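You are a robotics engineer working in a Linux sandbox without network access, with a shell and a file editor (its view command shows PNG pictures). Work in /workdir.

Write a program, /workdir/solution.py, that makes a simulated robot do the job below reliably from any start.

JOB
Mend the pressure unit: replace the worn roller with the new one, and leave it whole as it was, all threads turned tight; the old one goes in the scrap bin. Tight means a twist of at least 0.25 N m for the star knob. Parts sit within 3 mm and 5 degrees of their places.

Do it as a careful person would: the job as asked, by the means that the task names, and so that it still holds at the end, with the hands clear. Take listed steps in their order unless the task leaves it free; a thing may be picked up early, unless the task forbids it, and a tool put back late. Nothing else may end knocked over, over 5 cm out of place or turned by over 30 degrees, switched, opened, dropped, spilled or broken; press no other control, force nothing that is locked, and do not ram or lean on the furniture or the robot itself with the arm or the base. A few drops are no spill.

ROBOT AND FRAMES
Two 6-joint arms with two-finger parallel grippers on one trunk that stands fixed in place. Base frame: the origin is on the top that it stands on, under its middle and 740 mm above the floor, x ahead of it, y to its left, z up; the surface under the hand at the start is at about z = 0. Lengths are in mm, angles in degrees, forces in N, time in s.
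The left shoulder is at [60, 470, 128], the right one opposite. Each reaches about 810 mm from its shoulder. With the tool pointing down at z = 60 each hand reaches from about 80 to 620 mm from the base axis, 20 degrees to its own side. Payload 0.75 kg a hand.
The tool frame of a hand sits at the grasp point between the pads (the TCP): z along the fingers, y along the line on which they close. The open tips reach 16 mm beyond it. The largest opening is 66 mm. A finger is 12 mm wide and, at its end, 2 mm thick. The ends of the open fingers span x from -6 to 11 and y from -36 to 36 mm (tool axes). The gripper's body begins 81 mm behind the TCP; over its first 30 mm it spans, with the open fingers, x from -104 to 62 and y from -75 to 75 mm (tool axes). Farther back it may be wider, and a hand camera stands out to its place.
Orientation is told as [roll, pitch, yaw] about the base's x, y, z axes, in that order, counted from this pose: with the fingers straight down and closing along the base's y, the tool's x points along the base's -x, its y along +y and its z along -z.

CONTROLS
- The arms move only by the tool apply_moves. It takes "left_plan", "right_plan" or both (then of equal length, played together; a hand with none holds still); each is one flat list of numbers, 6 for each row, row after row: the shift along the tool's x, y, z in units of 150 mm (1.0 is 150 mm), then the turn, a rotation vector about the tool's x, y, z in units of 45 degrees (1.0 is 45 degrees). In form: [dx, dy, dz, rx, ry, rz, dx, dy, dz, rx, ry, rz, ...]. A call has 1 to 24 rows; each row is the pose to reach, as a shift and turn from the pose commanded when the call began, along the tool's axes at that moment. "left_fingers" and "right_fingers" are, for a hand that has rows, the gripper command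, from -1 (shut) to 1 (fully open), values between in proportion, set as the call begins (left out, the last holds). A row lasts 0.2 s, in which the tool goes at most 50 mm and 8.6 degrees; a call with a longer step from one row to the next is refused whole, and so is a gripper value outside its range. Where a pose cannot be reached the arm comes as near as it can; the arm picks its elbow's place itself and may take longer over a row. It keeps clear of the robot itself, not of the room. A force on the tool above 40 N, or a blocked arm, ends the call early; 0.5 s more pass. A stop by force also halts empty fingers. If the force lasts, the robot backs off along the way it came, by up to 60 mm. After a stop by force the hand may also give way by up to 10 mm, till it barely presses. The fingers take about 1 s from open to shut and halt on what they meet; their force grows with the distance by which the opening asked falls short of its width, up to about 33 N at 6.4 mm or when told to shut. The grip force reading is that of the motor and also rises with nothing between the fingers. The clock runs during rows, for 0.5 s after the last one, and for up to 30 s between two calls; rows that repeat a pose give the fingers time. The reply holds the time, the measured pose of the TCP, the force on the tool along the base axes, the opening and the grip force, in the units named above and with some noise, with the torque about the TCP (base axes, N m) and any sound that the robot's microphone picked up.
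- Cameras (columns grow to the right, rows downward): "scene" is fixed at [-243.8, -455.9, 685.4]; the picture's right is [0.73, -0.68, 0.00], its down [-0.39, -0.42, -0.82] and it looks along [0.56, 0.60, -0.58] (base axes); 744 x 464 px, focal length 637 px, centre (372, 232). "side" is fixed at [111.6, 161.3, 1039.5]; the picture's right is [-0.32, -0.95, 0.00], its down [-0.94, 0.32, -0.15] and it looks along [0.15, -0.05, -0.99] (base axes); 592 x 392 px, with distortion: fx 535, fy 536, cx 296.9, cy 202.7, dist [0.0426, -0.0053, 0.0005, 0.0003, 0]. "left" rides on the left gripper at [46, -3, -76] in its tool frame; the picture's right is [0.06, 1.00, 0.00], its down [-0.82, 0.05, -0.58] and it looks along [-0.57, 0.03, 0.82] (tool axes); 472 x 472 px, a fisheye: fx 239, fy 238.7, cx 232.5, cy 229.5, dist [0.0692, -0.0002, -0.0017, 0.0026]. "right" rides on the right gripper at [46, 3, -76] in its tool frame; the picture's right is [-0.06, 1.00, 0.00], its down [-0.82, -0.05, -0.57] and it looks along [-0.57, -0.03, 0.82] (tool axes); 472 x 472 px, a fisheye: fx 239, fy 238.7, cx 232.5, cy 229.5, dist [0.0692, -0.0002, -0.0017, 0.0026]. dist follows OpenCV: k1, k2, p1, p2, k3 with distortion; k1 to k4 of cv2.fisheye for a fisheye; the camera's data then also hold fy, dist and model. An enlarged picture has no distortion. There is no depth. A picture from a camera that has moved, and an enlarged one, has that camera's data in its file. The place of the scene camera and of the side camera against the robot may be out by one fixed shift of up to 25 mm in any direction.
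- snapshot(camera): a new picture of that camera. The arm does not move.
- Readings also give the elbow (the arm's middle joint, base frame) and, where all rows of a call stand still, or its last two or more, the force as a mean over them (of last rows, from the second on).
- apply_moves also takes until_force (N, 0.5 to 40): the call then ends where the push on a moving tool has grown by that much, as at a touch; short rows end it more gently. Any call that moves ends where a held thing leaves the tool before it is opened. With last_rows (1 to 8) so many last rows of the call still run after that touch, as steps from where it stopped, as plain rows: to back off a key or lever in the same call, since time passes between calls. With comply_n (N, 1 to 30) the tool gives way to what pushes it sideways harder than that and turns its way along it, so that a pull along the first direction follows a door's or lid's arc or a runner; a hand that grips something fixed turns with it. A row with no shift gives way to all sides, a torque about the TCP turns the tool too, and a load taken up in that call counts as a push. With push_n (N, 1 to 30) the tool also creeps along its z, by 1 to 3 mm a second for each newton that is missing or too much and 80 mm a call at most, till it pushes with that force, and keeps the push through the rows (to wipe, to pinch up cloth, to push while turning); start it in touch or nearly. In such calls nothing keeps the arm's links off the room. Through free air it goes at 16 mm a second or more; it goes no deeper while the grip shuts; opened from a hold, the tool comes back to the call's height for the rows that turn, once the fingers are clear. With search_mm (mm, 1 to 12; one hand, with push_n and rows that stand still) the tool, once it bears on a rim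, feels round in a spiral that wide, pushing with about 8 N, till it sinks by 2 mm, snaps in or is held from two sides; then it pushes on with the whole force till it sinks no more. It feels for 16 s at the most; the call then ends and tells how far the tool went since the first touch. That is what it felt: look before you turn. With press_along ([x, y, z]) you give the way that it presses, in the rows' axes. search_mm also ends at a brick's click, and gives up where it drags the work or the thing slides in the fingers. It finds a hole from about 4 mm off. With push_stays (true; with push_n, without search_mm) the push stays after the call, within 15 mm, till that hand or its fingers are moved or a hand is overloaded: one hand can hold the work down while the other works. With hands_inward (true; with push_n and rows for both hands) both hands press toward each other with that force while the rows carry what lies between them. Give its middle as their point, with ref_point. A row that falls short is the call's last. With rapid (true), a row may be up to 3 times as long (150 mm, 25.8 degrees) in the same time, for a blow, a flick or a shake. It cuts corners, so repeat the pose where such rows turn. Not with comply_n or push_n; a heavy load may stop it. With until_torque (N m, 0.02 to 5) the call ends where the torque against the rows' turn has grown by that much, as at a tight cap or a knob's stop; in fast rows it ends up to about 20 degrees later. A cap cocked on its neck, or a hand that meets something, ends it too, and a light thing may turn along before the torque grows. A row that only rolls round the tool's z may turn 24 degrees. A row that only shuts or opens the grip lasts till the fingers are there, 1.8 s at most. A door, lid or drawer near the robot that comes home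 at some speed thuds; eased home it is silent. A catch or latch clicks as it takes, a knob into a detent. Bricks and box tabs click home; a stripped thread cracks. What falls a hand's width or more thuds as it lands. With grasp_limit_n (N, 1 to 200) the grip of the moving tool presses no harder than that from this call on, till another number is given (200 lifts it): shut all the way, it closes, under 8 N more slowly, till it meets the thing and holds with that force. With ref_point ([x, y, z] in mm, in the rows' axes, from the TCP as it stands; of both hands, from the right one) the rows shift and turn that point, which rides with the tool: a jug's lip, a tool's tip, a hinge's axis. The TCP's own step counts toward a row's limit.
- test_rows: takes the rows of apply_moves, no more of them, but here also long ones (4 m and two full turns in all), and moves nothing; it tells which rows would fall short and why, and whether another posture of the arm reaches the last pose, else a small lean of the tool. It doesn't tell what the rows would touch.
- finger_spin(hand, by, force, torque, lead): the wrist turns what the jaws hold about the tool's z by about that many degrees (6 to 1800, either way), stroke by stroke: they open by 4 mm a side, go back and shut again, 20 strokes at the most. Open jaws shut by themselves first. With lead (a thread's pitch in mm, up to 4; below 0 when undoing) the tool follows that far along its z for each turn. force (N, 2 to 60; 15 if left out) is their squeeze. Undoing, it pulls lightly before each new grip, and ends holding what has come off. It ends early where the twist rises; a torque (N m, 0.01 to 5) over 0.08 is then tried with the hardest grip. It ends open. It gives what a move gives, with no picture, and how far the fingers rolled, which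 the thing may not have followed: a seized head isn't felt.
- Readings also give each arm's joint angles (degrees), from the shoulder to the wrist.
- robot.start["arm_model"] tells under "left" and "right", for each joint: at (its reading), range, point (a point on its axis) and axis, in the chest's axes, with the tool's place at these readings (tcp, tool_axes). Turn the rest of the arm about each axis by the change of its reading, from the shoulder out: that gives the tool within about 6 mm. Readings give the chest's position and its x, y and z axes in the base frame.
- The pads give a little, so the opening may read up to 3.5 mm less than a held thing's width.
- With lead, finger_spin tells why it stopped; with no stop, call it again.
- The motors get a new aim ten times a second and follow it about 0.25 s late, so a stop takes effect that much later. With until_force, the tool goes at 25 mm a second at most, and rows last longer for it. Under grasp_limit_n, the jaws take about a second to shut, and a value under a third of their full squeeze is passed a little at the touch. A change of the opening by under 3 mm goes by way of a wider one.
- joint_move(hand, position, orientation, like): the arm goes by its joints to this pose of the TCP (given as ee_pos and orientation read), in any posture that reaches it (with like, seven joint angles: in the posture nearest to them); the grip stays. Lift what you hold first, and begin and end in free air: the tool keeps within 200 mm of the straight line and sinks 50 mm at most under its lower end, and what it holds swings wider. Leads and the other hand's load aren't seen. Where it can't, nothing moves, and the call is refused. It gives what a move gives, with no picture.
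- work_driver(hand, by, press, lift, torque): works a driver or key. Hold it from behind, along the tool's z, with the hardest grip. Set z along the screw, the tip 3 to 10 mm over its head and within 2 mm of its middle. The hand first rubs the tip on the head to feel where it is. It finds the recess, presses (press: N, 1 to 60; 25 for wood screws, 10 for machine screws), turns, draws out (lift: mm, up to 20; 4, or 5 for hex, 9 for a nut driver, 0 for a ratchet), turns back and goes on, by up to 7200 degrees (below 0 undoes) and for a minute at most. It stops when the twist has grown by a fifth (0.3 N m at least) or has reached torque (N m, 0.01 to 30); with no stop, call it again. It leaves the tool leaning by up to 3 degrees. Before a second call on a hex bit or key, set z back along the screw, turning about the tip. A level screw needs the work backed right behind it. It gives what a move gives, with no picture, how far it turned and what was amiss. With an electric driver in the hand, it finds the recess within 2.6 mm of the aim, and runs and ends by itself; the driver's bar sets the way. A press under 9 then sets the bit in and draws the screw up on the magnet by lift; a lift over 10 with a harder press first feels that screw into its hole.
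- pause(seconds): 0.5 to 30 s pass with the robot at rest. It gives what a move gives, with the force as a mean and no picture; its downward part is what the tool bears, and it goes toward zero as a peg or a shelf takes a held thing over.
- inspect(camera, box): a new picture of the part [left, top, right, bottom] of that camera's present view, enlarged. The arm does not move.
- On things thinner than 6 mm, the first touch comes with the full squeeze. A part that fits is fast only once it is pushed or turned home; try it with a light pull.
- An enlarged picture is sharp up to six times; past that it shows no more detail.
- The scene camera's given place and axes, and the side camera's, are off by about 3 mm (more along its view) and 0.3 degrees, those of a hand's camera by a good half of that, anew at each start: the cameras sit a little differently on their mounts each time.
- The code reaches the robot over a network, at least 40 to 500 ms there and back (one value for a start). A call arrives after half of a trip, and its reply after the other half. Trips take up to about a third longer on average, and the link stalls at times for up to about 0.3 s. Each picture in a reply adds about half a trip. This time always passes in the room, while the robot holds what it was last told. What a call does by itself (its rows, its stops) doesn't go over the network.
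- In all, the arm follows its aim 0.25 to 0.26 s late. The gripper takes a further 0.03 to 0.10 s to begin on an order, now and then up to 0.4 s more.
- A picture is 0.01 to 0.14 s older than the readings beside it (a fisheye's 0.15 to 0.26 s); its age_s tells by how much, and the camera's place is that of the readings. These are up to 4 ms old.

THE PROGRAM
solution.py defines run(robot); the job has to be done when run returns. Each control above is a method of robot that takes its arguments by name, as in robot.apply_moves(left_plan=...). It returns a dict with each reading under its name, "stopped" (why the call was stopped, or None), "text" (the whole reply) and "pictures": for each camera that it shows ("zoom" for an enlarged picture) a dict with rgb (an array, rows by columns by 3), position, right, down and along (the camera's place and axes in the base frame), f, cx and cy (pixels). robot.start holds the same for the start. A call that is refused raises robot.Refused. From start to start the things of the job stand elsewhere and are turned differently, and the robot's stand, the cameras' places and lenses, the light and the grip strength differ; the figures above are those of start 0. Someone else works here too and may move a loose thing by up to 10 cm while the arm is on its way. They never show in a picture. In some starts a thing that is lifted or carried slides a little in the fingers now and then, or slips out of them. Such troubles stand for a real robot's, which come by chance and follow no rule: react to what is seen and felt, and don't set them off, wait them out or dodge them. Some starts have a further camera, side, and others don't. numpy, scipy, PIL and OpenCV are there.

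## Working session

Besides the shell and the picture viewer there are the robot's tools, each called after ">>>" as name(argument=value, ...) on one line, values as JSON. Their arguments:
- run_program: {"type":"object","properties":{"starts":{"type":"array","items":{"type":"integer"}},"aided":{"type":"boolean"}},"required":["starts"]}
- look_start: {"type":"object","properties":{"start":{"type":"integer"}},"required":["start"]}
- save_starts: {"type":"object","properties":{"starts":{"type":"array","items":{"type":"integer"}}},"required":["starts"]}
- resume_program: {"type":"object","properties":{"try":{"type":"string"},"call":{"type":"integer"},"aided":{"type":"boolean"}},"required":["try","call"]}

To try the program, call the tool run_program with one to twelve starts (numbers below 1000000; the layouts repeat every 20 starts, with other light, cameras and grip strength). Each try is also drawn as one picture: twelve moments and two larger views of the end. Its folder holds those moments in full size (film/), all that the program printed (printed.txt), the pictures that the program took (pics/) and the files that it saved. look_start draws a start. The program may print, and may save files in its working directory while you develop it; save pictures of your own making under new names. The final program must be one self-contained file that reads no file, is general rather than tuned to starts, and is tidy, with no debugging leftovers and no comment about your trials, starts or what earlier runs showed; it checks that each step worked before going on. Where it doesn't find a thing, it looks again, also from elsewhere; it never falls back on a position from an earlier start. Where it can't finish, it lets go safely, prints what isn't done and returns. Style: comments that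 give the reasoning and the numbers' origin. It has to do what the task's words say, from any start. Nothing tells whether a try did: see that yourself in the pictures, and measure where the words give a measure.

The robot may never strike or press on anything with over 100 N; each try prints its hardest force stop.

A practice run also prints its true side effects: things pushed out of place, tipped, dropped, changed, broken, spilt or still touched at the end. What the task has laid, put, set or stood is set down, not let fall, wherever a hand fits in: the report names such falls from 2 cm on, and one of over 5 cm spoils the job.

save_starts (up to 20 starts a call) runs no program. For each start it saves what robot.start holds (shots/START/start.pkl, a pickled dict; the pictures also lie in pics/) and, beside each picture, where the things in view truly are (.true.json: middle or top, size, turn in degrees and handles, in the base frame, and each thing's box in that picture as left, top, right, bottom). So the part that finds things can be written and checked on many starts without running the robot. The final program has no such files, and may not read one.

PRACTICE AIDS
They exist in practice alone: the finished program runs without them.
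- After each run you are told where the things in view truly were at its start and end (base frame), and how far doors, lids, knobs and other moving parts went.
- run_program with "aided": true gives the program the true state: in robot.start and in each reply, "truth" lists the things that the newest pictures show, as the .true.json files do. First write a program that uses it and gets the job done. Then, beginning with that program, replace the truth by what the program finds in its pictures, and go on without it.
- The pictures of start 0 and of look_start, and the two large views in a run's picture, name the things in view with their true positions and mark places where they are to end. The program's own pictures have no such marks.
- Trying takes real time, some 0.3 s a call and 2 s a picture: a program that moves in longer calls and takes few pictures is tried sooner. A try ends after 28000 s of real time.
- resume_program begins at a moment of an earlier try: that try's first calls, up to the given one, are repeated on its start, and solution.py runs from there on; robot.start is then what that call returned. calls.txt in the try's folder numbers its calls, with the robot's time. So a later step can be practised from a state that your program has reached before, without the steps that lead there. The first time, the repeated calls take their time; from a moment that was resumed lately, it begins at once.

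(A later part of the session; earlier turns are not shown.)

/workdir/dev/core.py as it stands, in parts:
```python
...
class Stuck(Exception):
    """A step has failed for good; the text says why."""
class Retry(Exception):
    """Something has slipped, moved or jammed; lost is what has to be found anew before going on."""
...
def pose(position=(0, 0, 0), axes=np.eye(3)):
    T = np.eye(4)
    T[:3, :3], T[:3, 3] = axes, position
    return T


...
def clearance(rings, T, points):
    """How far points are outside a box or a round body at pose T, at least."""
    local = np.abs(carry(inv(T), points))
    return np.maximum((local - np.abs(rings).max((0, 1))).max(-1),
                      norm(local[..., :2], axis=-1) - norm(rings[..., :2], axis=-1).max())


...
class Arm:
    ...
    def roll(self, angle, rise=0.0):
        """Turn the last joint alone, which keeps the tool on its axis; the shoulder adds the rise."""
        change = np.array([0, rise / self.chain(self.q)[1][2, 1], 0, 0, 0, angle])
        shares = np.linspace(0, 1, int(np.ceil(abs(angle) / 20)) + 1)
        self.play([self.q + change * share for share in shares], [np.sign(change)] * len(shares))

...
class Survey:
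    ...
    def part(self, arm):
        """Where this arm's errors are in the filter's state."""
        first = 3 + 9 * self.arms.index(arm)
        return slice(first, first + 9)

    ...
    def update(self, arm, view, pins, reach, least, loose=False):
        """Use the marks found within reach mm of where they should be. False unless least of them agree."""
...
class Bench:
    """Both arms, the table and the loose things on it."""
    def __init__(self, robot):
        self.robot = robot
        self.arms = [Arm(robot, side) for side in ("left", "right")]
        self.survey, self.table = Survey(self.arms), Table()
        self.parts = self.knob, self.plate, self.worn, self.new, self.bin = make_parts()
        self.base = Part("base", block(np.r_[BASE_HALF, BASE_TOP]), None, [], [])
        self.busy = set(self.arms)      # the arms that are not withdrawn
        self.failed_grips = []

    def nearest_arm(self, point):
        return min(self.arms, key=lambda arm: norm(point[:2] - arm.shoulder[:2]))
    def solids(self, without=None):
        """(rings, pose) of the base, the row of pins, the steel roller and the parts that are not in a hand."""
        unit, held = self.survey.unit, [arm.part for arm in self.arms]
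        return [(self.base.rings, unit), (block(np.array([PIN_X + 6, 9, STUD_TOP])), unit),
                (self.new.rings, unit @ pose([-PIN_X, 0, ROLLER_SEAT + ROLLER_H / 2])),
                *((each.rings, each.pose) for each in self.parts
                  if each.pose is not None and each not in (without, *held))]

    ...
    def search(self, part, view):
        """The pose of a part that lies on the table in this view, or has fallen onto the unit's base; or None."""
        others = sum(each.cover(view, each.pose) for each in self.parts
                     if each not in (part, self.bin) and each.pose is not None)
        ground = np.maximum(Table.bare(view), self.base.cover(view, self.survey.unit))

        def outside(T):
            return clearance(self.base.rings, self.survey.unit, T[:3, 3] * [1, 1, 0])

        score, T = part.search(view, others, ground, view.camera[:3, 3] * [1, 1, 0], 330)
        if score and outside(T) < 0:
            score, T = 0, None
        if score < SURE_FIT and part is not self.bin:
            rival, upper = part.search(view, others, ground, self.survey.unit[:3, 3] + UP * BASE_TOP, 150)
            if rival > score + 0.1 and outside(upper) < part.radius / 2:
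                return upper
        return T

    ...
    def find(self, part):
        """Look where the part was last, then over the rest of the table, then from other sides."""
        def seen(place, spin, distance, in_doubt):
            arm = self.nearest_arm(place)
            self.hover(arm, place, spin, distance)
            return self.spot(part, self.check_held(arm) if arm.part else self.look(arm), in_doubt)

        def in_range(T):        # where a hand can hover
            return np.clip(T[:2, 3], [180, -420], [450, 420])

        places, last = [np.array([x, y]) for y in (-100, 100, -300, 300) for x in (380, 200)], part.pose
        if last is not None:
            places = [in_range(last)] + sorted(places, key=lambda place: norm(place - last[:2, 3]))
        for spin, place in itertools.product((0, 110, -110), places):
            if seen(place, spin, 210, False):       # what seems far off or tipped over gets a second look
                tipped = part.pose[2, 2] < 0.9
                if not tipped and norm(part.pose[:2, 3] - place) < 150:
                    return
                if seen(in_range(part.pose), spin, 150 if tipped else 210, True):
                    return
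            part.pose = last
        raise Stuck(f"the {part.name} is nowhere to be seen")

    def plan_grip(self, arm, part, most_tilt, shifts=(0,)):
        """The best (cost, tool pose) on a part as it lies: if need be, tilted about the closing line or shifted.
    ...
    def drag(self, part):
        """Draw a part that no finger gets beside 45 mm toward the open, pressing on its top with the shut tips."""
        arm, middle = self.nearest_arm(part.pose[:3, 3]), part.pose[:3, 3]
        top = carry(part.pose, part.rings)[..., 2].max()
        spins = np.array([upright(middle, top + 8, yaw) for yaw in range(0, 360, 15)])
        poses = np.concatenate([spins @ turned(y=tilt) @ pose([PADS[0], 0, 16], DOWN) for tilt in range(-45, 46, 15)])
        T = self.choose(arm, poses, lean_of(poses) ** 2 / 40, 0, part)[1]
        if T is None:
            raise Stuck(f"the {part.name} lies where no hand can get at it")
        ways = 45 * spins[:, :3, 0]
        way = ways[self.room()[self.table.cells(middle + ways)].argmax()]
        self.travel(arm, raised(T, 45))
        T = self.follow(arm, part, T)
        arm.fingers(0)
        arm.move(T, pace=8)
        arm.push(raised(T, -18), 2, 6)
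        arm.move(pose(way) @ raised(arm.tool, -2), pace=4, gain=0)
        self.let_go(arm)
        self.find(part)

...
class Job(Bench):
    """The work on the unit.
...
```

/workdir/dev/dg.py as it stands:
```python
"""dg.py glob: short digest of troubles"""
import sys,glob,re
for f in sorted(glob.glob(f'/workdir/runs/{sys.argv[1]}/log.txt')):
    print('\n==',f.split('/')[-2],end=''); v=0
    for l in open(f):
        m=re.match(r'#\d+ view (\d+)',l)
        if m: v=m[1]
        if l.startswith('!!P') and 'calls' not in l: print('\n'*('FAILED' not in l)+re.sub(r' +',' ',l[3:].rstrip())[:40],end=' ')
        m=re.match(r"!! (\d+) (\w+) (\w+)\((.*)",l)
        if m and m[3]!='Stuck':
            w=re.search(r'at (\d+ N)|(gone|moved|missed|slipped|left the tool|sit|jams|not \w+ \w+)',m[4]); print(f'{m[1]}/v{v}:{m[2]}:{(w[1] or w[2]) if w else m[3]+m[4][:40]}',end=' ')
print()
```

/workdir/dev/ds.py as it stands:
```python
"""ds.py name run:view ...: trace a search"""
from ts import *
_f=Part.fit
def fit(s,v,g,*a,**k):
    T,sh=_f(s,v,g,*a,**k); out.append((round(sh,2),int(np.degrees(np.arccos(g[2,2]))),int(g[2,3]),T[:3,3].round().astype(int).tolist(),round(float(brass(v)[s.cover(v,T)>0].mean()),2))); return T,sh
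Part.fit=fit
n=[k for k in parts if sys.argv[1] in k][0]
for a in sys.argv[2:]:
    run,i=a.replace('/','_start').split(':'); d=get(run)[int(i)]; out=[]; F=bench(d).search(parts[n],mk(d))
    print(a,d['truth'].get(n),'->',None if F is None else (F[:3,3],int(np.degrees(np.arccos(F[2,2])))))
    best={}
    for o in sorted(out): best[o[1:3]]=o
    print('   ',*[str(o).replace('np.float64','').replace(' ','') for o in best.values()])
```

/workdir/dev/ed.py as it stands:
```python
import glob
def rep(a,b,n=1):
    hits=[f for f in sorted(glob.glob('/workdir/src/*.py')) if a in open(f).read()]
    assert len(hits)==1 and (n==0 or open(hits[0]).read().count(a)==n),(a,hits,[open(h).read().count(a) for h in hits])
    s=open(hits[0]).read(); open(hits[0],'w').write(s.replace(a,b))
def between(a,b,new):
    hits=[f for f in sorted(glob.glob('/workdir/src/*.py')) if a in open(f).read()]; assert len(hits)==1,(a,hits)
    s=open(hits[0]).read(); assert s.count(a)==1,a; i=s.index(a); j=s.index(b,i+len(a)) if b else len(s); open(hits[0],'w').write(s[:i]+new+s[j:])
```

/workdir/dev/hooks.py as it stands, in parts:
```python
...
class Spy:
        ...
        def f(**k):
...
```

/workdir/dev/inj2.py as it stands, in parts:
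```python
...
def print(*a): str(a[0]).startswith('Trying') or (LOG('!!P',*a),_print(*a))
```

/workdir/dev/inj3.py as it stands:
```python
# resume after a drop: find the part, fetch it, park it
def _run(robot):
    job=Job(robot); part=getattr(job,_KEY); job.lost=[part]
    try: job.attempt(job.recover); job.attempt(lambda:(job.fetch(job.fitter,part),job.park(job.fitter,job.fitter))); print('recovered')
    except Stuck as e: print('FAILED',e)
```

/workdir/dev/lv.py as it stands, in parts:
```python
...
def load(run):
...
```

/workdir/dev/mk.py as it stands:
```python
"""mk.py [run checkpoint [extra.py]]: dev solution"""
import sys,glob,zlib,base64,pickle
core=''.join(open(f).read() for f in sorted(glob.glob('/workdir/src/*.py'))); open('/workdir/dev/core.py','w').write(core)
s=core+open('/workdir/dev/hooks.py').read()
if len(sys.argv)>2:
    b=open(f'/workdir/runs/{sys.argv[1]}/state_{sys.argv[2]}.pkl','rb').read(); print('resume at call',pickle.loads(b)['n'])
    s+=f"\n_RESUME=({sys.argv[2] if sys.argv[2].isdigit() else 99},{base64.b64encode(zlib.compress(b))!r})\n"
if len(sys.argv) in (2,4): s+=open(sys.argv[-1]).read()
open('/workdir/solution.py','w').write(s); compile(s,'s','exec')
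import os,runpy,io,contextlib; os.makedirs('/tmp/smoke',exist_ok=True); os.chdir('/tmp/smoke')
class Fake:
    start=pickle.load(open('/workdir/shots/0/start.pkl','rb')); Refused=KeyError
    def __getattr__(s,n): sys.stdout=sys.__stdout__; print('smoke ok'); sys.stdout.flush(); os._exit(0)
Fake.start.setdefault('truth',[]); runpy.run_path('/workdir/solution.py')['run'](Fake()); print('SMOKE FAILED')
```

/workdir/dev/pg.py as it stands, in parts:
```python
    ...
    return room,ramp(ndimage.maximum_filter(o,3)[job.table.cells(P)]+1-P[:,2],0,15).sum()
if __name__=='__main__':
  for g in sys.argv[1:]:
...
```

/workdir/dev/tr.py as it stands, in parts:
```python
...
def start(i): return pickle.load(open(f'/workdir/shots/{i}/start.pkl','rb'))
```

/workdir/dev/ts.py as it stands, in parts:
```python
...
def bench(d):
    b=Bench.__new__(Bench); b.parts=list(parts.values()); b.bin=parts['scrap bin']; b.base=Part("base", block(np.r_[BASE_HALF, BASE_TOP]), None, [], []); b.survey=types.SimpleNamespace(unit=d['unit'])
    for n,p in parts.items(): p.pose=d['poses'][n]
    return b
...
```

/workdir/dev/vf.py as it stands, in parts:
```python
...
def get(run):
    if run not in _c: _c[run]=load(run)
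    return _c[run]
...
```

```bash
cd /workdir; cat dev/pg.py; cat > dev/pd.py <<'E'
"""pd.py run/start:key:view ...: replay of grip and drag plans after a drop"""
from vf import *
import pickle,time
class Fake:
    def __init__(s,n): s.start=pickle.load(open(f'/workdir/shots/{int(n)%20}/start.pkl','rb')); s.Refused=KeyError
class Done(Exception): pass
def job_of(run,key):
    job=Job(Fake(run.split('start')[1])); st=pickle.load(open(f'/workdir/runs/{run}/state_{key}.pkl','rb'))
    for a,d in zip(job.arms,st['arms']): a.error=d['error']
    vars(job.survey).update(st['survey']); job.table.seen=st['seen'].astype(float)
    for p,T in zip(job.parts,st['poses']): p.pose=T
    return job
def travel(s,arm,T): raise Done(arm.side,T[:3,3],np.degrees(T[:3,2]))
Bench.travel=travel
if __name__=='__main__':
  for a in sys.argv[1:]:
    run,key,i=a.replace('/','_start').split(':'); job=job_of(run,key); part=getattr(job,key[:-1])
    V=get(run); i=int(i)
    while not V[i].get('fits'): i-=1
    part.pose=max(V[i]['fits'],key=lambda f:f['share'])['T']; t=time.time()
    print(a,part.pose[:3,3],[round(job.plan_grip(arm,part,180,range(-50,51,25) if part is job.plate else (0,))[0],0) for arm in job.arms],end=' ')
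    try: job.drag(part)
    except (Done,Stuck) as e: print(e,round(time.time()-t,1))
E
python3 dev/pd.py 037/21:knob0:22 037/25:knob1:42 037/25:plate2:59 037/30:plate1:107 037/30:worn2:134 037/26:worn1:122
```

```text
"""replay grip plans on saved states"""
import sys,glob,pickle,time; sys.path.insert(0,'/workdir/dev')
from core import *
np.set_printoptions(precision=0,suppress=True,linewidth=200,floatmode='fixed')
class R: pass
def job_at(run,k):
    st=pickle.load(open(f'{run}/state_{k}.pkl','rb')); r=R(); r.start=pickle.load(open(f"/workdir/shots/{int(run.split('start')[1])%20}/start.pkl",'rb')); job=Job(r)
    for a,d in zip(job.arms,st['arms']): vars(a).update(d); a.part=None; a.q=a.posture(d['aim']) if a.posture(d['aim']) is not None else a.q
    vars(job.survey).update(st['survey']); job.table.seen=st['seen'].astype(float); job.fitter=job.arms[st['fitter']]
    for p,T in zip(job.parts,st['poses']): p.pose=T
    return job
def margins(job,T,part):
    P=carry(T,hand_points(part.opening)); room=min(clearance(r,S,P).min() for r,S in job.solids(part))
    o=job.table.other_heights([carry(S,r) for r,S in job.solids()])
    return room,ramp(ndimage.maximum_filter(o,3)[job.table.cells(P)]+1-P[:,2],0,15).sum()
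if __name__=='__main__':
  for g in sys.argv[1:]:
    for run in sorted(glob.glob('/workdir/runs/'+g)):
        out=[]
        for k,i in ((4,3),(5,1),(6,0)):
            try: job=job_at(run,k)
            except FileNotFoundError: continue
            p=job.parts[i]; t=time.time(); c,T=job.plan_grip(job.fitter,p,0); tag=''
            if T is None: c,T=min((job.plan_grip(a,p,135) for a in job.arms),key=lambda x:x[0]); tag='*'
            out.append(f'{p.name[-5:]}{tag} c{c:.0f} '+('NONE' if T is None else 'room %.0f under %.1f'%margins(job,T,p))+(f' {time.time()-t:.1f}s' if tag else ''))
        print(run[-11:],' | '.join(out))
037/21:knob0:22 [282.7 107.4  36.3] [inf, inf] the star knob lies where no hand can get at it 0.0
037/25:knob1:42 [397.4 145.2  14.0] [inf, inf] the star knob lies where no hand can get at it 0.0
037/25:plate2:59 [387.9 139.7  14.0] [inf, inf] the bridge plate lies where no hand can get at it 0.0
037/30:plate1:107 [439.7 188.7   2.4] [inf, inf] ('left', array([436.2, 201.6,  69.7]), array([ 10.5, -39.1, -40.5])) 0.1
037/30:worn2:134 [417.5  96.6  42.4] [inf, inf] ('left', array([408.3, 101.9, 136.4]), array([ 24.8, -14.3, -49.6])) 0.2
037/26:worn1:122 [261.4 -37.0  26.6] [np.float64(190.0), np.float64(209.0)] ('right', array([264.4, -37.0, 123.6]), array([  0.0,   0.0, -57.3])) 0.2
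```

```bash
cd /workdir; python3 dev/vf.py 037_start21:19,20,22 037_start25:42,59 037_start30:107,133,134; awk '/!!P knob0/{p=1} /FAILED/{exit} p' runs/037_start21/log.txt | grep 'fit v' | sort -k4,4n -k7,7r | awk '{c[$4]++; if(c[$4]<=2)print}' | cut -c1-130
```

```text
  . fit v 18 star knob 0.91 [ 0.0 -2.1  0.3 -0.0 -0.0 10.2] [184.4   3.2  12.8] z[  0.0  -0.0 -57.3] yaw 10.2 in hand [ 21.9 -69.3
  . fit v 18 star knob 0.88 [ 0.1 -1.9  0.4  0.0 -0.0 -4.4] [184.4   3.2  12.9] z[  0.0   0.0 -57.3] yaw 10.6 in hand [ 21.9 -69.3
  . fit v 19 star knob 0.56 [ 0.2  0.9  0.3  0.2 -0.0 -6.5] [186.2   5.7  15.3] z[34.3 27.2 36.9] yaw 128.5 in hand [ 0.7 -0.4 65.
  . fit v 19 star knob 0.56 [ 0.6  0.2  0.1  0.2 -0.1  8.3] [186.2   5.7  15.1] z[34.4 27.1 36.9] yaw 128.3 in hand [ 0.7 -0.5 65.
  . fit v 20 star knob 0.41 [-3.4 -0.4 -0.0  0.1  0.0 -2.0] [186.8   6.5  15.0] z[32.1 29.9 36.9] yaw 133.0 in hand [-2.3  0.1  5.
  . fit v 20 star knob 0.38 [ -8.1  -2.3 -10.4  -3.4   1.5  14.1] [191.9   7.4  26.1] z[ -1.1  -3.5 -57.2] yaw 59.1 in hand [ 3.0 
  . fit v 21 star knob 0.67 [-0.1  1.2 -1.0  0.0 -0.3 17.9] [188.3   5.3  14.0] z[-43.1   9.2  36.6] yaw -102.1 in hand [ 17.5   2
  . fit v 21 star knob 0.60 [ 0.6 -0.6  0.3  0.3  0.3 15.0] [188.1   3.9  18.5] z[-55.3  14.9   0.4] yaw -105.0 in hand [ 15.8   1
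  . fit v 22 star knob 0.73 [  9.6   1.3  -2.7  -0.0   7.7 -14.4] [282.7 107.4  36.3] z[48.4 -0.1 30.7] yaw 90.5 in hand [ 94.1 11
  . fit v 22 star knob 0.62 [ 8.0  0.3  0.8  0.3  5.5 -2.0] [281.2 106.4  39.8] z[47.2 -1.7 32.5] yaw 88.0 in hand [ 93.5 114.0 10
```

View /workdir/view/a.png

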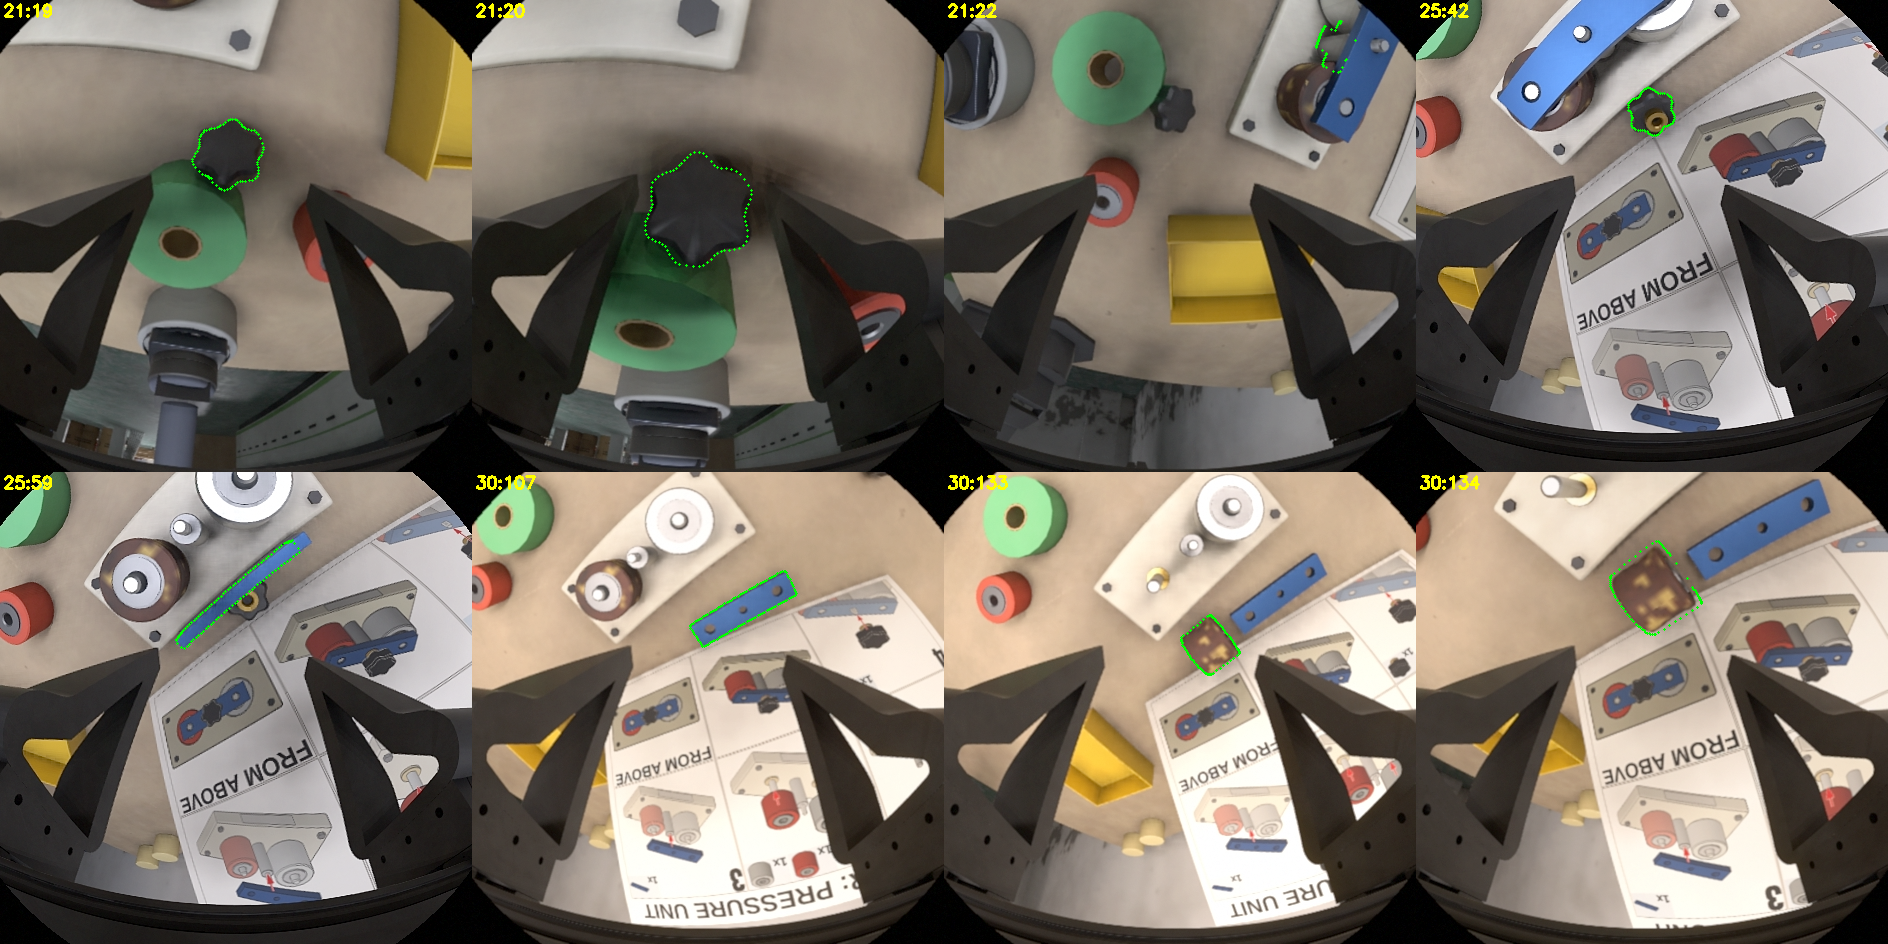

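```bash
cd /workdir/dev; cat > /tmp/p1.py <<'E'
from ed import *
rep('''            if rival > score + 0.1 and outside(upper) < part.radius / 2:
                return upper
''','''            if (rival > score + 0.1 and outside(upper) < part.radius / 2
                    and all(clearance(*solid, upper[:3, 3]) > 0 for solid in self.solids(without=part))):
                return upper
''')
rep('''        self.failed_grips = []
''','''        self.failed_grips = []
        self.spins = np.array([0, 110, -110])       # the sides from which a hand looks, in their turn
''')
rep('itertools.product((0, 110, -110), places)','itertools.product(self.spins, places)')
rep('''            raise Stuck(f"the {part.name} lies where no hand can get at it")
''','''            self.spins = np.roll(self.spins, 1)     # from another side it may be seen to lie otherwise
            raise Retry(f"the {part.name} lies where no hand can get at it", part)
''')
E
python3 - < /tmp/p1.py; cd ..; python3 dev/mk.py; cat src/*.py | awk 'length>120'; python3 dev/ds.py bridge 034/26:90 037/26:99 037/25:59 037/25:58 037/21:27;  python3 dev/ds.py knob 037/21:22 037/21:21; (cat dev/inj3.py; echo "_KEY='worn'") > /tmp/i.py; python3 dev/mk.py 037_start21 worn1 /tmp/i.py
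```

```text
smoke ok
resume at call 507
smoke okTraceback (most recent call last):
  File "/workdir/dev/ds.py", line 9, in <module>
    run,i=a.replace('/','_start').split(':'); d=get(run)[int(i)]; out=[]; F=bench(d).search(parts[n],mk(d))
                                                                            ~~~~~~~~~~~~~~~^^^^^^^^^^^^^^^^
  File "/workdir/dev/core.py", line 1046, in search
    and all(clearance(*solid, upper[:3, 3]) > 0 for solid in self.solids(without=part))):
                                                             ~~~~~~~~~~~^^^^^^^^^^^^^^
  File "/workdir/dev/core.py", line 949, in solids
    unit, held = self.survey.unit, [arm.part for arm in self.arms]
                                                        ^^^^^^^^^
AttributeError: 'Bench' object has no attribute 'arms'. Did you mean: 'parts'?
Traceback (most recent call last):
  File "/workdir/dev/ds.py", line 9, in <module>
    run,i=a.replace('/','_start').split(':'); d=get(run)[int(i)]; out=[]; F=bench(d).search(parts[n],mk(d))
                                                                            ~~~~~~~~~~~~~~~^^^^^^^^^^^^^^^^
  File "/workdir/dev/core.py", line 1046, in search
    and all(clearance(*solid, upper[:3, 3]) > 0 for solid in self.solids(without=part))):
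                                                             ~~~~~~~~~~~^^^^^^^^^^^^^^
  File "/workdir/dev/core.py", line 949, in solids
    unit, held = self.survey.unit, [arm.part for arm in self.arms]
                                                        ^^^^^^^^^
AttributeError: 'Bench' object has no attribute 'arms'. Did you mean: 'parts'?
```

```bash
cd /workdir; sed -i 's/b=Bench.__new__(Bench); /b=Bench.__new__(Bench); b.arms=[]; /' dev/ts.py; python3 dev/ds.py bridge 034/26:90 037/26:99 037/25:59 037/25:58 037/21:27 | grep -v '^  ';  python3 dev/ds.py knob 037/21:22 037/21:21| grep -v '^  '
```

```text
Traceback (most recent call last):
  File "/workdir/dev/ds.py", line 9, in <module>
    run,i=a.replace('/','_start').split(':'); d=get(run)[int(i)]; out=[]; F=bench(d).search(parts[n],mk(d))
                                                                            ~~~~~~~~~~~~~~~^^^^^^^^^^^^^^^^
  File "/workdir/dev/core.py", line 1046, in search
    and all(clearance(*solid, upper[:3, 3]) > 0 for solid in self.solids(without=part))):
                                                             ~~~~~~~~~~~^^^^^^^^^^^^^^
  File "/workdir/dev/core.py", line 951, in solids
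    (self.new.rings, unit @ pose([-PIN_X, 0, ROLLER_SEAT + ROLLER_H / 2])),
     ^^^^^^^^
AttributeError: 'Bench' object has no attribute 'new'
Traceback (most recent call last):
  File "/workdir/dev/ds.py", line 9, in <module>
    run,i=a.replace('/','_start').split(':'); d=get(run)[int(i)]; out=[]; F=bench(d).search(parts[n],mk(d))
                                                                            ~~~~~~~~~~~~~~~^^^^^^^^^^^^^^^^
  File "/workdir/dev/core.py", line 1046, in search
    and all(clearance(*solid, upper[:3, 3]) > 0 for solid in self.solids(without=part))):
                                                             ~~~~~~~~~~~^^^^^^^^^^^^^^
  File "/workdir/dev/core.py", line 951, in solids
    (self.new.rings, unit @ pose([-PIN_X, 0, ROLLER_SEAT + ROLLER_H / 2])),
     ^^^^^^^^
AttributeError: 'Bench' object has no attribute 'new'
```

>>> resume_program(try="037_start21", call=507, aided=true)

```text
start 21: the program ran to its end; ended at 937 s after 91 calls; force stops 0; side effects: none; picture: runs/038_start21/film.png
truly, at the start (base frame, mm): steel roller middle [280.0, 145.0, 51.0], turned -90.0 degrees; new roller middle [147.0, -86.0, 23.0], turned 19.0 degrees; bridge plate middle [280.0, 100.0, 79.0], turned -90.0 degrees; star knob middle [280.0, 100.0, 96.0], turned -90.0 degrees; worn roller middle [280.0, 55.0, 51.0], turned -90.0 degrees; scrap bin top [311.0, -146.0, 4.0], turned -71.0 degrees; scrap bin middle [311.0, -146.0, 25.0], turned -71.0 degrees; leaflet middle [494.0, 206.0, 133.0], turned -74.0 degrees; pressure unit base middle [280.0, 100.0, 46.0], turned -90.0 degrees; label roll middle [130.0, 20.0, 20.0], turned -90.0 degrees; glue slug middle [630.0, -380.0, 25.0], turned -90.0 degrees
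truly, at the end (base frame, mm): steel roller middle [280.0, 145.0, 51.0], turned -90.0 degrees; new roller middle [147.0, -86.0, 23.0], turned 19.0 degrees; bridge plate middle [129.0, 159.0, 5.0], turned -81.0 degrees; star knob middle [178.0, -56.0, 15.0], turned -171.0 degrees; worn roller middle [283.0, 283.0, 23.0], turned -5.0 degrees; scrap bin top [311.0, -146.0, 4.0], turned -71.0 degrees; pressure unit base middle [280.0, 100.0, 46.0], turned -90.0 degrees; leaflet middle [494.0, 206.0, 133.0], turned -74.0 degrees; scrap bin middle [311.0, -146.0, 25.0], turned -71.0 degrees; label roll middle [104.0, 22.0, 20.0], turned -88.0 degrees; glue slug middle [630.0, -380.0, 25.0], turned -90.0 degrees
recovered
calls 598 t 936.9 cpu 8
```

```bash
cd /workdir; sed -i "s/b.arms=\[\]; /b.arms=[]; b.new=parts['new roller']; /" dev/ts.py; python3 dev/ds.py bridge 034/26:90 037/26:99 037/25:59 037/25:58 037/21:27 | grep -v '^  ';  python3 dev/ds.py knob 037/21:22 037/21:21| grep -v '^  '; python3 dev/pg.py '036*'; python3 dev/mk.py dev/inj2.py
```

```text
034/26:90 ([216.0, 74.0, 24.0], -128.0, 21) -> (array([215.2,  82.0,  21.5]), 23)
037/26:99 ([328.0, 99.0, 47.0], -148.0, 42) -> (array([331.7, 103.1,  40.9]), 45)
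037/25:59 ([384.0, 145.0, 31.0], -90.0, 90) -> (array([387.9, 139.7,  14.0]), 88)
037/25:58 ([384.0, 145.0, 31.0], -90.0, 90) -> (array([382.2, 145.2,  37.7]), 90)
037/21:27 ([332.0, 115.0, 42.0], -130.0, 36) -> None
037/21:22 ([181.0, 3.0, 15.0], 120.0, 43) -> None
037/21:21 ([181.0, 3.0, 15.0], 120.0, 43) -> (array([188.3,   5.3,  14.0]), 50)
036_start55 oller* c-7 room 20 under 0.0 0.2s | plate c-9 room 44 under 0.0 |  knob c-9 room 15 under 0.0
036_start56 oller* c16 room 23 under 0.0 0.2s | plate c-3 room 58 under 0.1 |  knob c-9 room 13 under 0.0
036_start57 oller* c37 room 19 under 0.0 0.1s | plate c-10 room 58 under 0.0 |  knob c-8 room 8 under 0.0
036_start58 oller* c8 room 8 under 0.0 0.2s | plate c-9 room 62 under 0.0 |  knob c-9 room 15 under 0.0
036_start59 oller c35 room 46 under 0.0 | plate c-6 room 44 under 0.0 |  knob c-10 room 18 under 0.0
036_start60 oller c9 room 18 under 0.0 | plate c10 room 57 under 0.4 |  knob c-9 room 12 under 0.0
036_start61 oller* c-7 room 21 under 0.0 0.2s | plate c18 room 56 under 0.5 |  knob c-8 room 12 under 0.0
036_start62 oller* c-10 room 17 under 0.0 0.2s | plate c-9 room 44 under 0.0 |  knob c-9 room 11 under 0.0
036_start63 oller* c-8 room 23 under 0.0 0.2s | plate c-10 room 58 under 0.0 |  knob c-9 room 16 under 0.0
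036_start64 oller* c26 room 33 under 0.0 0.2s | plate c-8 room 58 under 0.0 |  knob c-9 room 14 under 0.0
036_start65 oller c67 room 31 under 1.0 | plate c-5 room 58 under 0.1 |  knob c-10 room 12 under 0.0
036_start66 oller* c-9 room 20 under 0.0 0.2s | plate c-5 room 43 under 0.1 |  knob c-8 room 11 under 0.0
smoke ok
```

>>> run_program(starts=[30,33,35,37], aided=true)

```text
start 30: the program ran to its end; ended at 1693 s after 999 calls; force stops 0; side effects: none; picture: runs/039_start30/film.png
truly, at the start (base frame, mm): steel roller middle [330.0, 195.0, 51.0], turned -90.0 degrees; new roller middle [195.0, -24.0, 23.0], turned -74.0 degrees; bridge plate middle [330.0, 150.0, 79.0], turned -90.0 degrees; star knob middle [330.0, 150.0, 96.0], turned -90.0 degrees; worn roller middle [330.0, 105.0, 51.0], turned -90.0 degrees; scrap bin top [437.0, -189.0, 4.0], turned -104.0 degrees; pressure unit base middle [330.0, 150.0, 46.0], turned -90.0 degrees; scrap bin middle [437.0, -189.0, 25.0], turned -104.0 degrees; leaflet middle [551.0, 153.0, 133.0], turned -102.0 degrees; label roll middle [180.0, 70.0, 20.0], turned -90.0 degrees
truly, at the end (base frame, mm): steel roller middle [330.0, 195.0, 51.0], turned -90.0 degrees; new roller middle [195.0, -24.0, 23.0], turned -74.0 degrees; bridge plate middle [347.0, 122.0, 83.0], turned -103.0 degrees; star knob middle [316.0, 315.0, 13.0], turned -59.0 degrees; worn roller middle [330.0, 105.0, 51.0], turned -90.0 degrees; scrap bin top [437.0, -189.0, 4.0], turned -104.0 degrees; pressure unit base middle [330.0, 150.0, 46.0], turned -90.0 degrees; scrap bin middle [437.0, -189.0, 25.0], turned -104.0 degrees; label roll middle [180.0, 70.0, 20.0], turned -90.0 degrees; leaflet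 middle [559.0, 150.0, 133.0], turned -104.0 degrees
  FAILED v99-131 the bridge plate is nowhere to be seen
  FAILED v131-225 a step went wrong eight times
calls 999 t 1692.7 cpu 136

start 33: the program ran to its end; ended at 1196 s after 586 calls; force stops 3, the hardest at 46 N; side effects: none; picture: runs/039_start33/film.png
truly, at the start (base frame, mm): steel roller middle [330.0, 195.0, 51.0], turned -90.0 degrees; new roller middle [334.0, -5.0, 23.0], turned -161.0 degrees; bridge plate middle [330.0, 150.0, 79.0], turned -90.0 degrees; star knob middle [330.0, 150.0, 96.0], turned -90.0 degrees; worn roller middle [330.0, 105.0, 51.0], turned -90.0 degrees; scrap bin top [243.0, -182.0, 4.0], turned -89.0 degrees; pressure unit base middle [330.0, 150.0, 46.0], turned -90.0 degrees; scrap bin middle [243.0, -182.0, 25.0], turned -89.0 degrees; label roll middle [180.0, 70.0, 20.0], turned -90.0 degrees; leaflet middle [631.0, 72.0, 133.0], turned -84.0 degrees
truly, at the end (base frame, mm): steel roller middle [325.0, 193.0, 51.0], turned -94.0 degrees; new roller middle [333.0, -12.0, 23.0], turned -161.0 degrees; bridge plate middle [321.0, 149.0, 79.0], turned -94.0 degrees; star knob middle [305.0, 32.0, 15.0], turned -43.0 degrees; worn roller middle [317.0, 104.0, 51.0], turned -90.0 degrees; scrap bin top [243.0, -182.0, 4.0], turned -89.0 degrees; scrap bin middle [243.0, -182.0, 25.0], turned -89.0 degrees; pressure unit base middle [321.0, 149.0, 46.0], turned -94.0 degrees; label roll middle [180.0, 70.0, 20.0], turned -90.0 degrees
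  FAILED v18-53 the star knob is nowhere to be seen
  FAILED v53-83 the bridge plate is nowhere to be seen
  FAILED v83-97 a step went wrong eight times
calls 586 t 1196.0 cpu 65

start 35: the program ran to its end; ended at 1027 s after 606 calls; force stops 0; side effects: none; picture: runs/039_start35/film.png
truly, at the start (base frame, mm): steel roller middle [280.0, 145.0, 51.0], turned -90.0 degrees; new roller middle [190.0, -79.0, 23.0], turned -12.0 degrees; bridge plate middle [280.0, 100.0, 79.0], turned -90.0 degrees; star knob middle [280.0, 100.0, 96.0], turned -90.0 degrees; worn roller middle [280.0, 55.0, 51.0], turned -90.0 degrees; scrap bin top [347.0, -128.0, 4.0], turned -62.0 degrees; scrap bin middle [347.0, -128.0, 25.0], turned -62.0 degrees; pressure unit base middle [280.0, 100.0, 46.0], turned -90.0 degrees; leaflet middle [581.0, 109.0, 133.0], turned -91.0 degrees; label roll middle [130.0, 20.0, 20.0], turned -90.0 degrees
truly, at the end (base frame, mm): steel roller middle [280.0, 145.0, 51.0], turned -90.0 degrees; new roller middle [190.0, -79.0, 23.0], turned -12.0 degrees; bridge plate middle [214.0, 50.0, 5.0], turned -87.0 degrees; star knob middle [170.0, 25.0, 15.0], turned -178.0 degrees; worn roller middle [193.0, 61.0, 32.0], turned 128.0 degrees; scrap bin top [347.0, -128.0, 4.0], turned -62.0 degrees; scrap bin middle [347.0, -128.0, 25.0], turned -62.0 degrees; pressure unit base middle [280.0, 100.0, 46.0], turned -90.0 degrees; label roll middle [113.0, 17.0, 20.0], turned -89.0 degrees; leaflet middle [581.0, 109.0, 133.0], turned -91.0 degrees; glue slug middle [630.0, -380.0, 25.0], turned -90.0 degrees
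  FAILED v29-58 the star knob is nowhere to be seen
  FAILED v61-85 the bridge plate can't be taken the right way up
  FAILED v93-124 a step went wrong eight times
calls 606 t 1027.0 cpu 107

start 37: the program ran to its end; ended at 1531 s after 827 calls; force stops 0; side effects: none; picture: runs/039_start37/film.png
truly, at the start (base frame, mm): steel roller middle [280.0, 145.0, 51.0], turned -90.0 degrees; new roller middle [397.0, -9.0, 23.0], turned -132.0 degrees; bridge plate middle [280.0, 100.0, 79.0], turned -90.0 degrees; star knob middle [280.0, 100.0, 96.0], turned -90.0 degrees; worn roller middle [280.0, 55.0, 51.0], turned -90.0 degrees; scrap bin top [214.0, -190.0, 4.0], turned -84.0 degrees; pressure unit base middle [280.0, 100.0, 46.0], turned -90.0 degrees; scrap bin middle [214.0, -190.0, 25.0], turned -84.0 degrees; leaflet middle [559.0, 99.0, 133.0], turned -90.0 degrees; label roll middle [130.0, 20.0, 20.0], turned -90.0 degrees; glue slug middle [630.0, -380.0, 25.0], turned -90.0 degrees
truly, at the end (base frame, mm): steel roller middle [280.0, 145.0, 51.0], turned -90.0 degrees; new roller middle [396.0, -11.0, 23.0], turned -133.0 degrees; bridge plate middle [322.0, 128.0, 30.0], turned -116.0 degrees; star knob middle [394.0, 163.0, 13.0], turned 121.0 degrees; worn roller middle [165.0, 125.0, 23.0], turned -78.0 degrees; scrap bin top [214.0, -190.0, 4.0], turned -84.0 degrees; label roll middle [130.0, 20.0, 20.0], turned -90.0 degrees; pressure unit base middle [280.0, 100.0, 46.0], turned -90.0 degrees; scrap bin middle [214.0, -190.0, 25.0], turned -84.0 degrees; leaflet middle [559.0, 99.0, 133.0], turned -90.0 degrees; glue slug middle [630.0, -380.0, 25.0], turned -90.0 degrees
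  FAILED v106-135 the bridge plate is nowhere to be seen
calls 827 t 1531.0 cpu 165
```

```bash
cd /workdir; python3 dev/dg.py '039*' | cut -c1-250; python3 dev/vf.py 039_start30:99,100 039_start33:18,19 039_start35:29,30 039_start37:106,107
```

```text
== 039_start30
 knob0 v18 [278 5 15] tilt 50 
 knob1 v31 [-81 66 15] tilt 50 230/v39:close:missed 241/v41:follow:moved 
 knob2 v47 [-120 93 13] tilt 180 387/v59:follow:moved 
 plate0 v75 [-42 -69 5] tilt 180 
 plate1 v82 [-46 107 5] tilt 0 
 plate2 v94 [ -4 -93 5] tilt 180 
 plate3 v99 [26 17 83] tilt 156  FAILED v99-131 the bridge plate is nowh 726/v131:lift_off:not in its 766/v145:drag:Retry'the worn roller lies where no hand can  828/v167:drag:Retry'the worn roller lies where no hand can  843/v171:drag:Retry'the worn
== 039_start33
 knob0 v18 [ 86 193 18] tilt 90 178/v20:drag:40 N  FAILED v18-53 the star knob is nowhere  330/v53:settle:46 N 337/v54:lift_off:not in its  FAILED v53-83 the bridge plate is nowhe 412/v83:take:43 N 434/v84:lift_off:jams 461/v86:lift_off:jams 489/v88:
== 039_start35
 knob0 v18 [-242 25 15] tilt 50 
 knob1 v29 [ 47 -12 96] tilt 1  FAILED v29-58 the star knob is nowhere  
 plate0 v61 [ 51 -70 16] tilt 112  FAILED v61-85 the bridge plate can't be 
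 worn0 v88 [ 68 -49 50] tilt 9 
 worn1 v93 [ 40 -89 32] tilt 25 527/v108:follow:gone 542/v111:follow:gone 553/v113:follow:gone 563/v115:follow:gone 573/v117:follow:gone 583/v119:follow:gone 593/v121:follow:gone 603/v123:follow:gone  FAILED v93-124 a step went wrong eight  
== 039_start37
 knob0 v18 [192 19 18] tilt 90 158/v35:follow:gone 
 knob1 v47 [ 272 -243 13] tilt 180 
 knob2 v73 [42 82 15] tilt 50 382/v74:follow:moved 395/v77:follow:gone 407/v79:follow:gone 418/v81:follow:moved 
 plate0 v106 [-25 28 78] tilt 0  FAILED v106-135 the bridge plate is now 
 worn0 v138 [10 85 23] tilt 180 
 worn1 v143 [ 38 135 23] tilt 0 
 worn2 v153 [ 62 -34 50] tilt 6 
```

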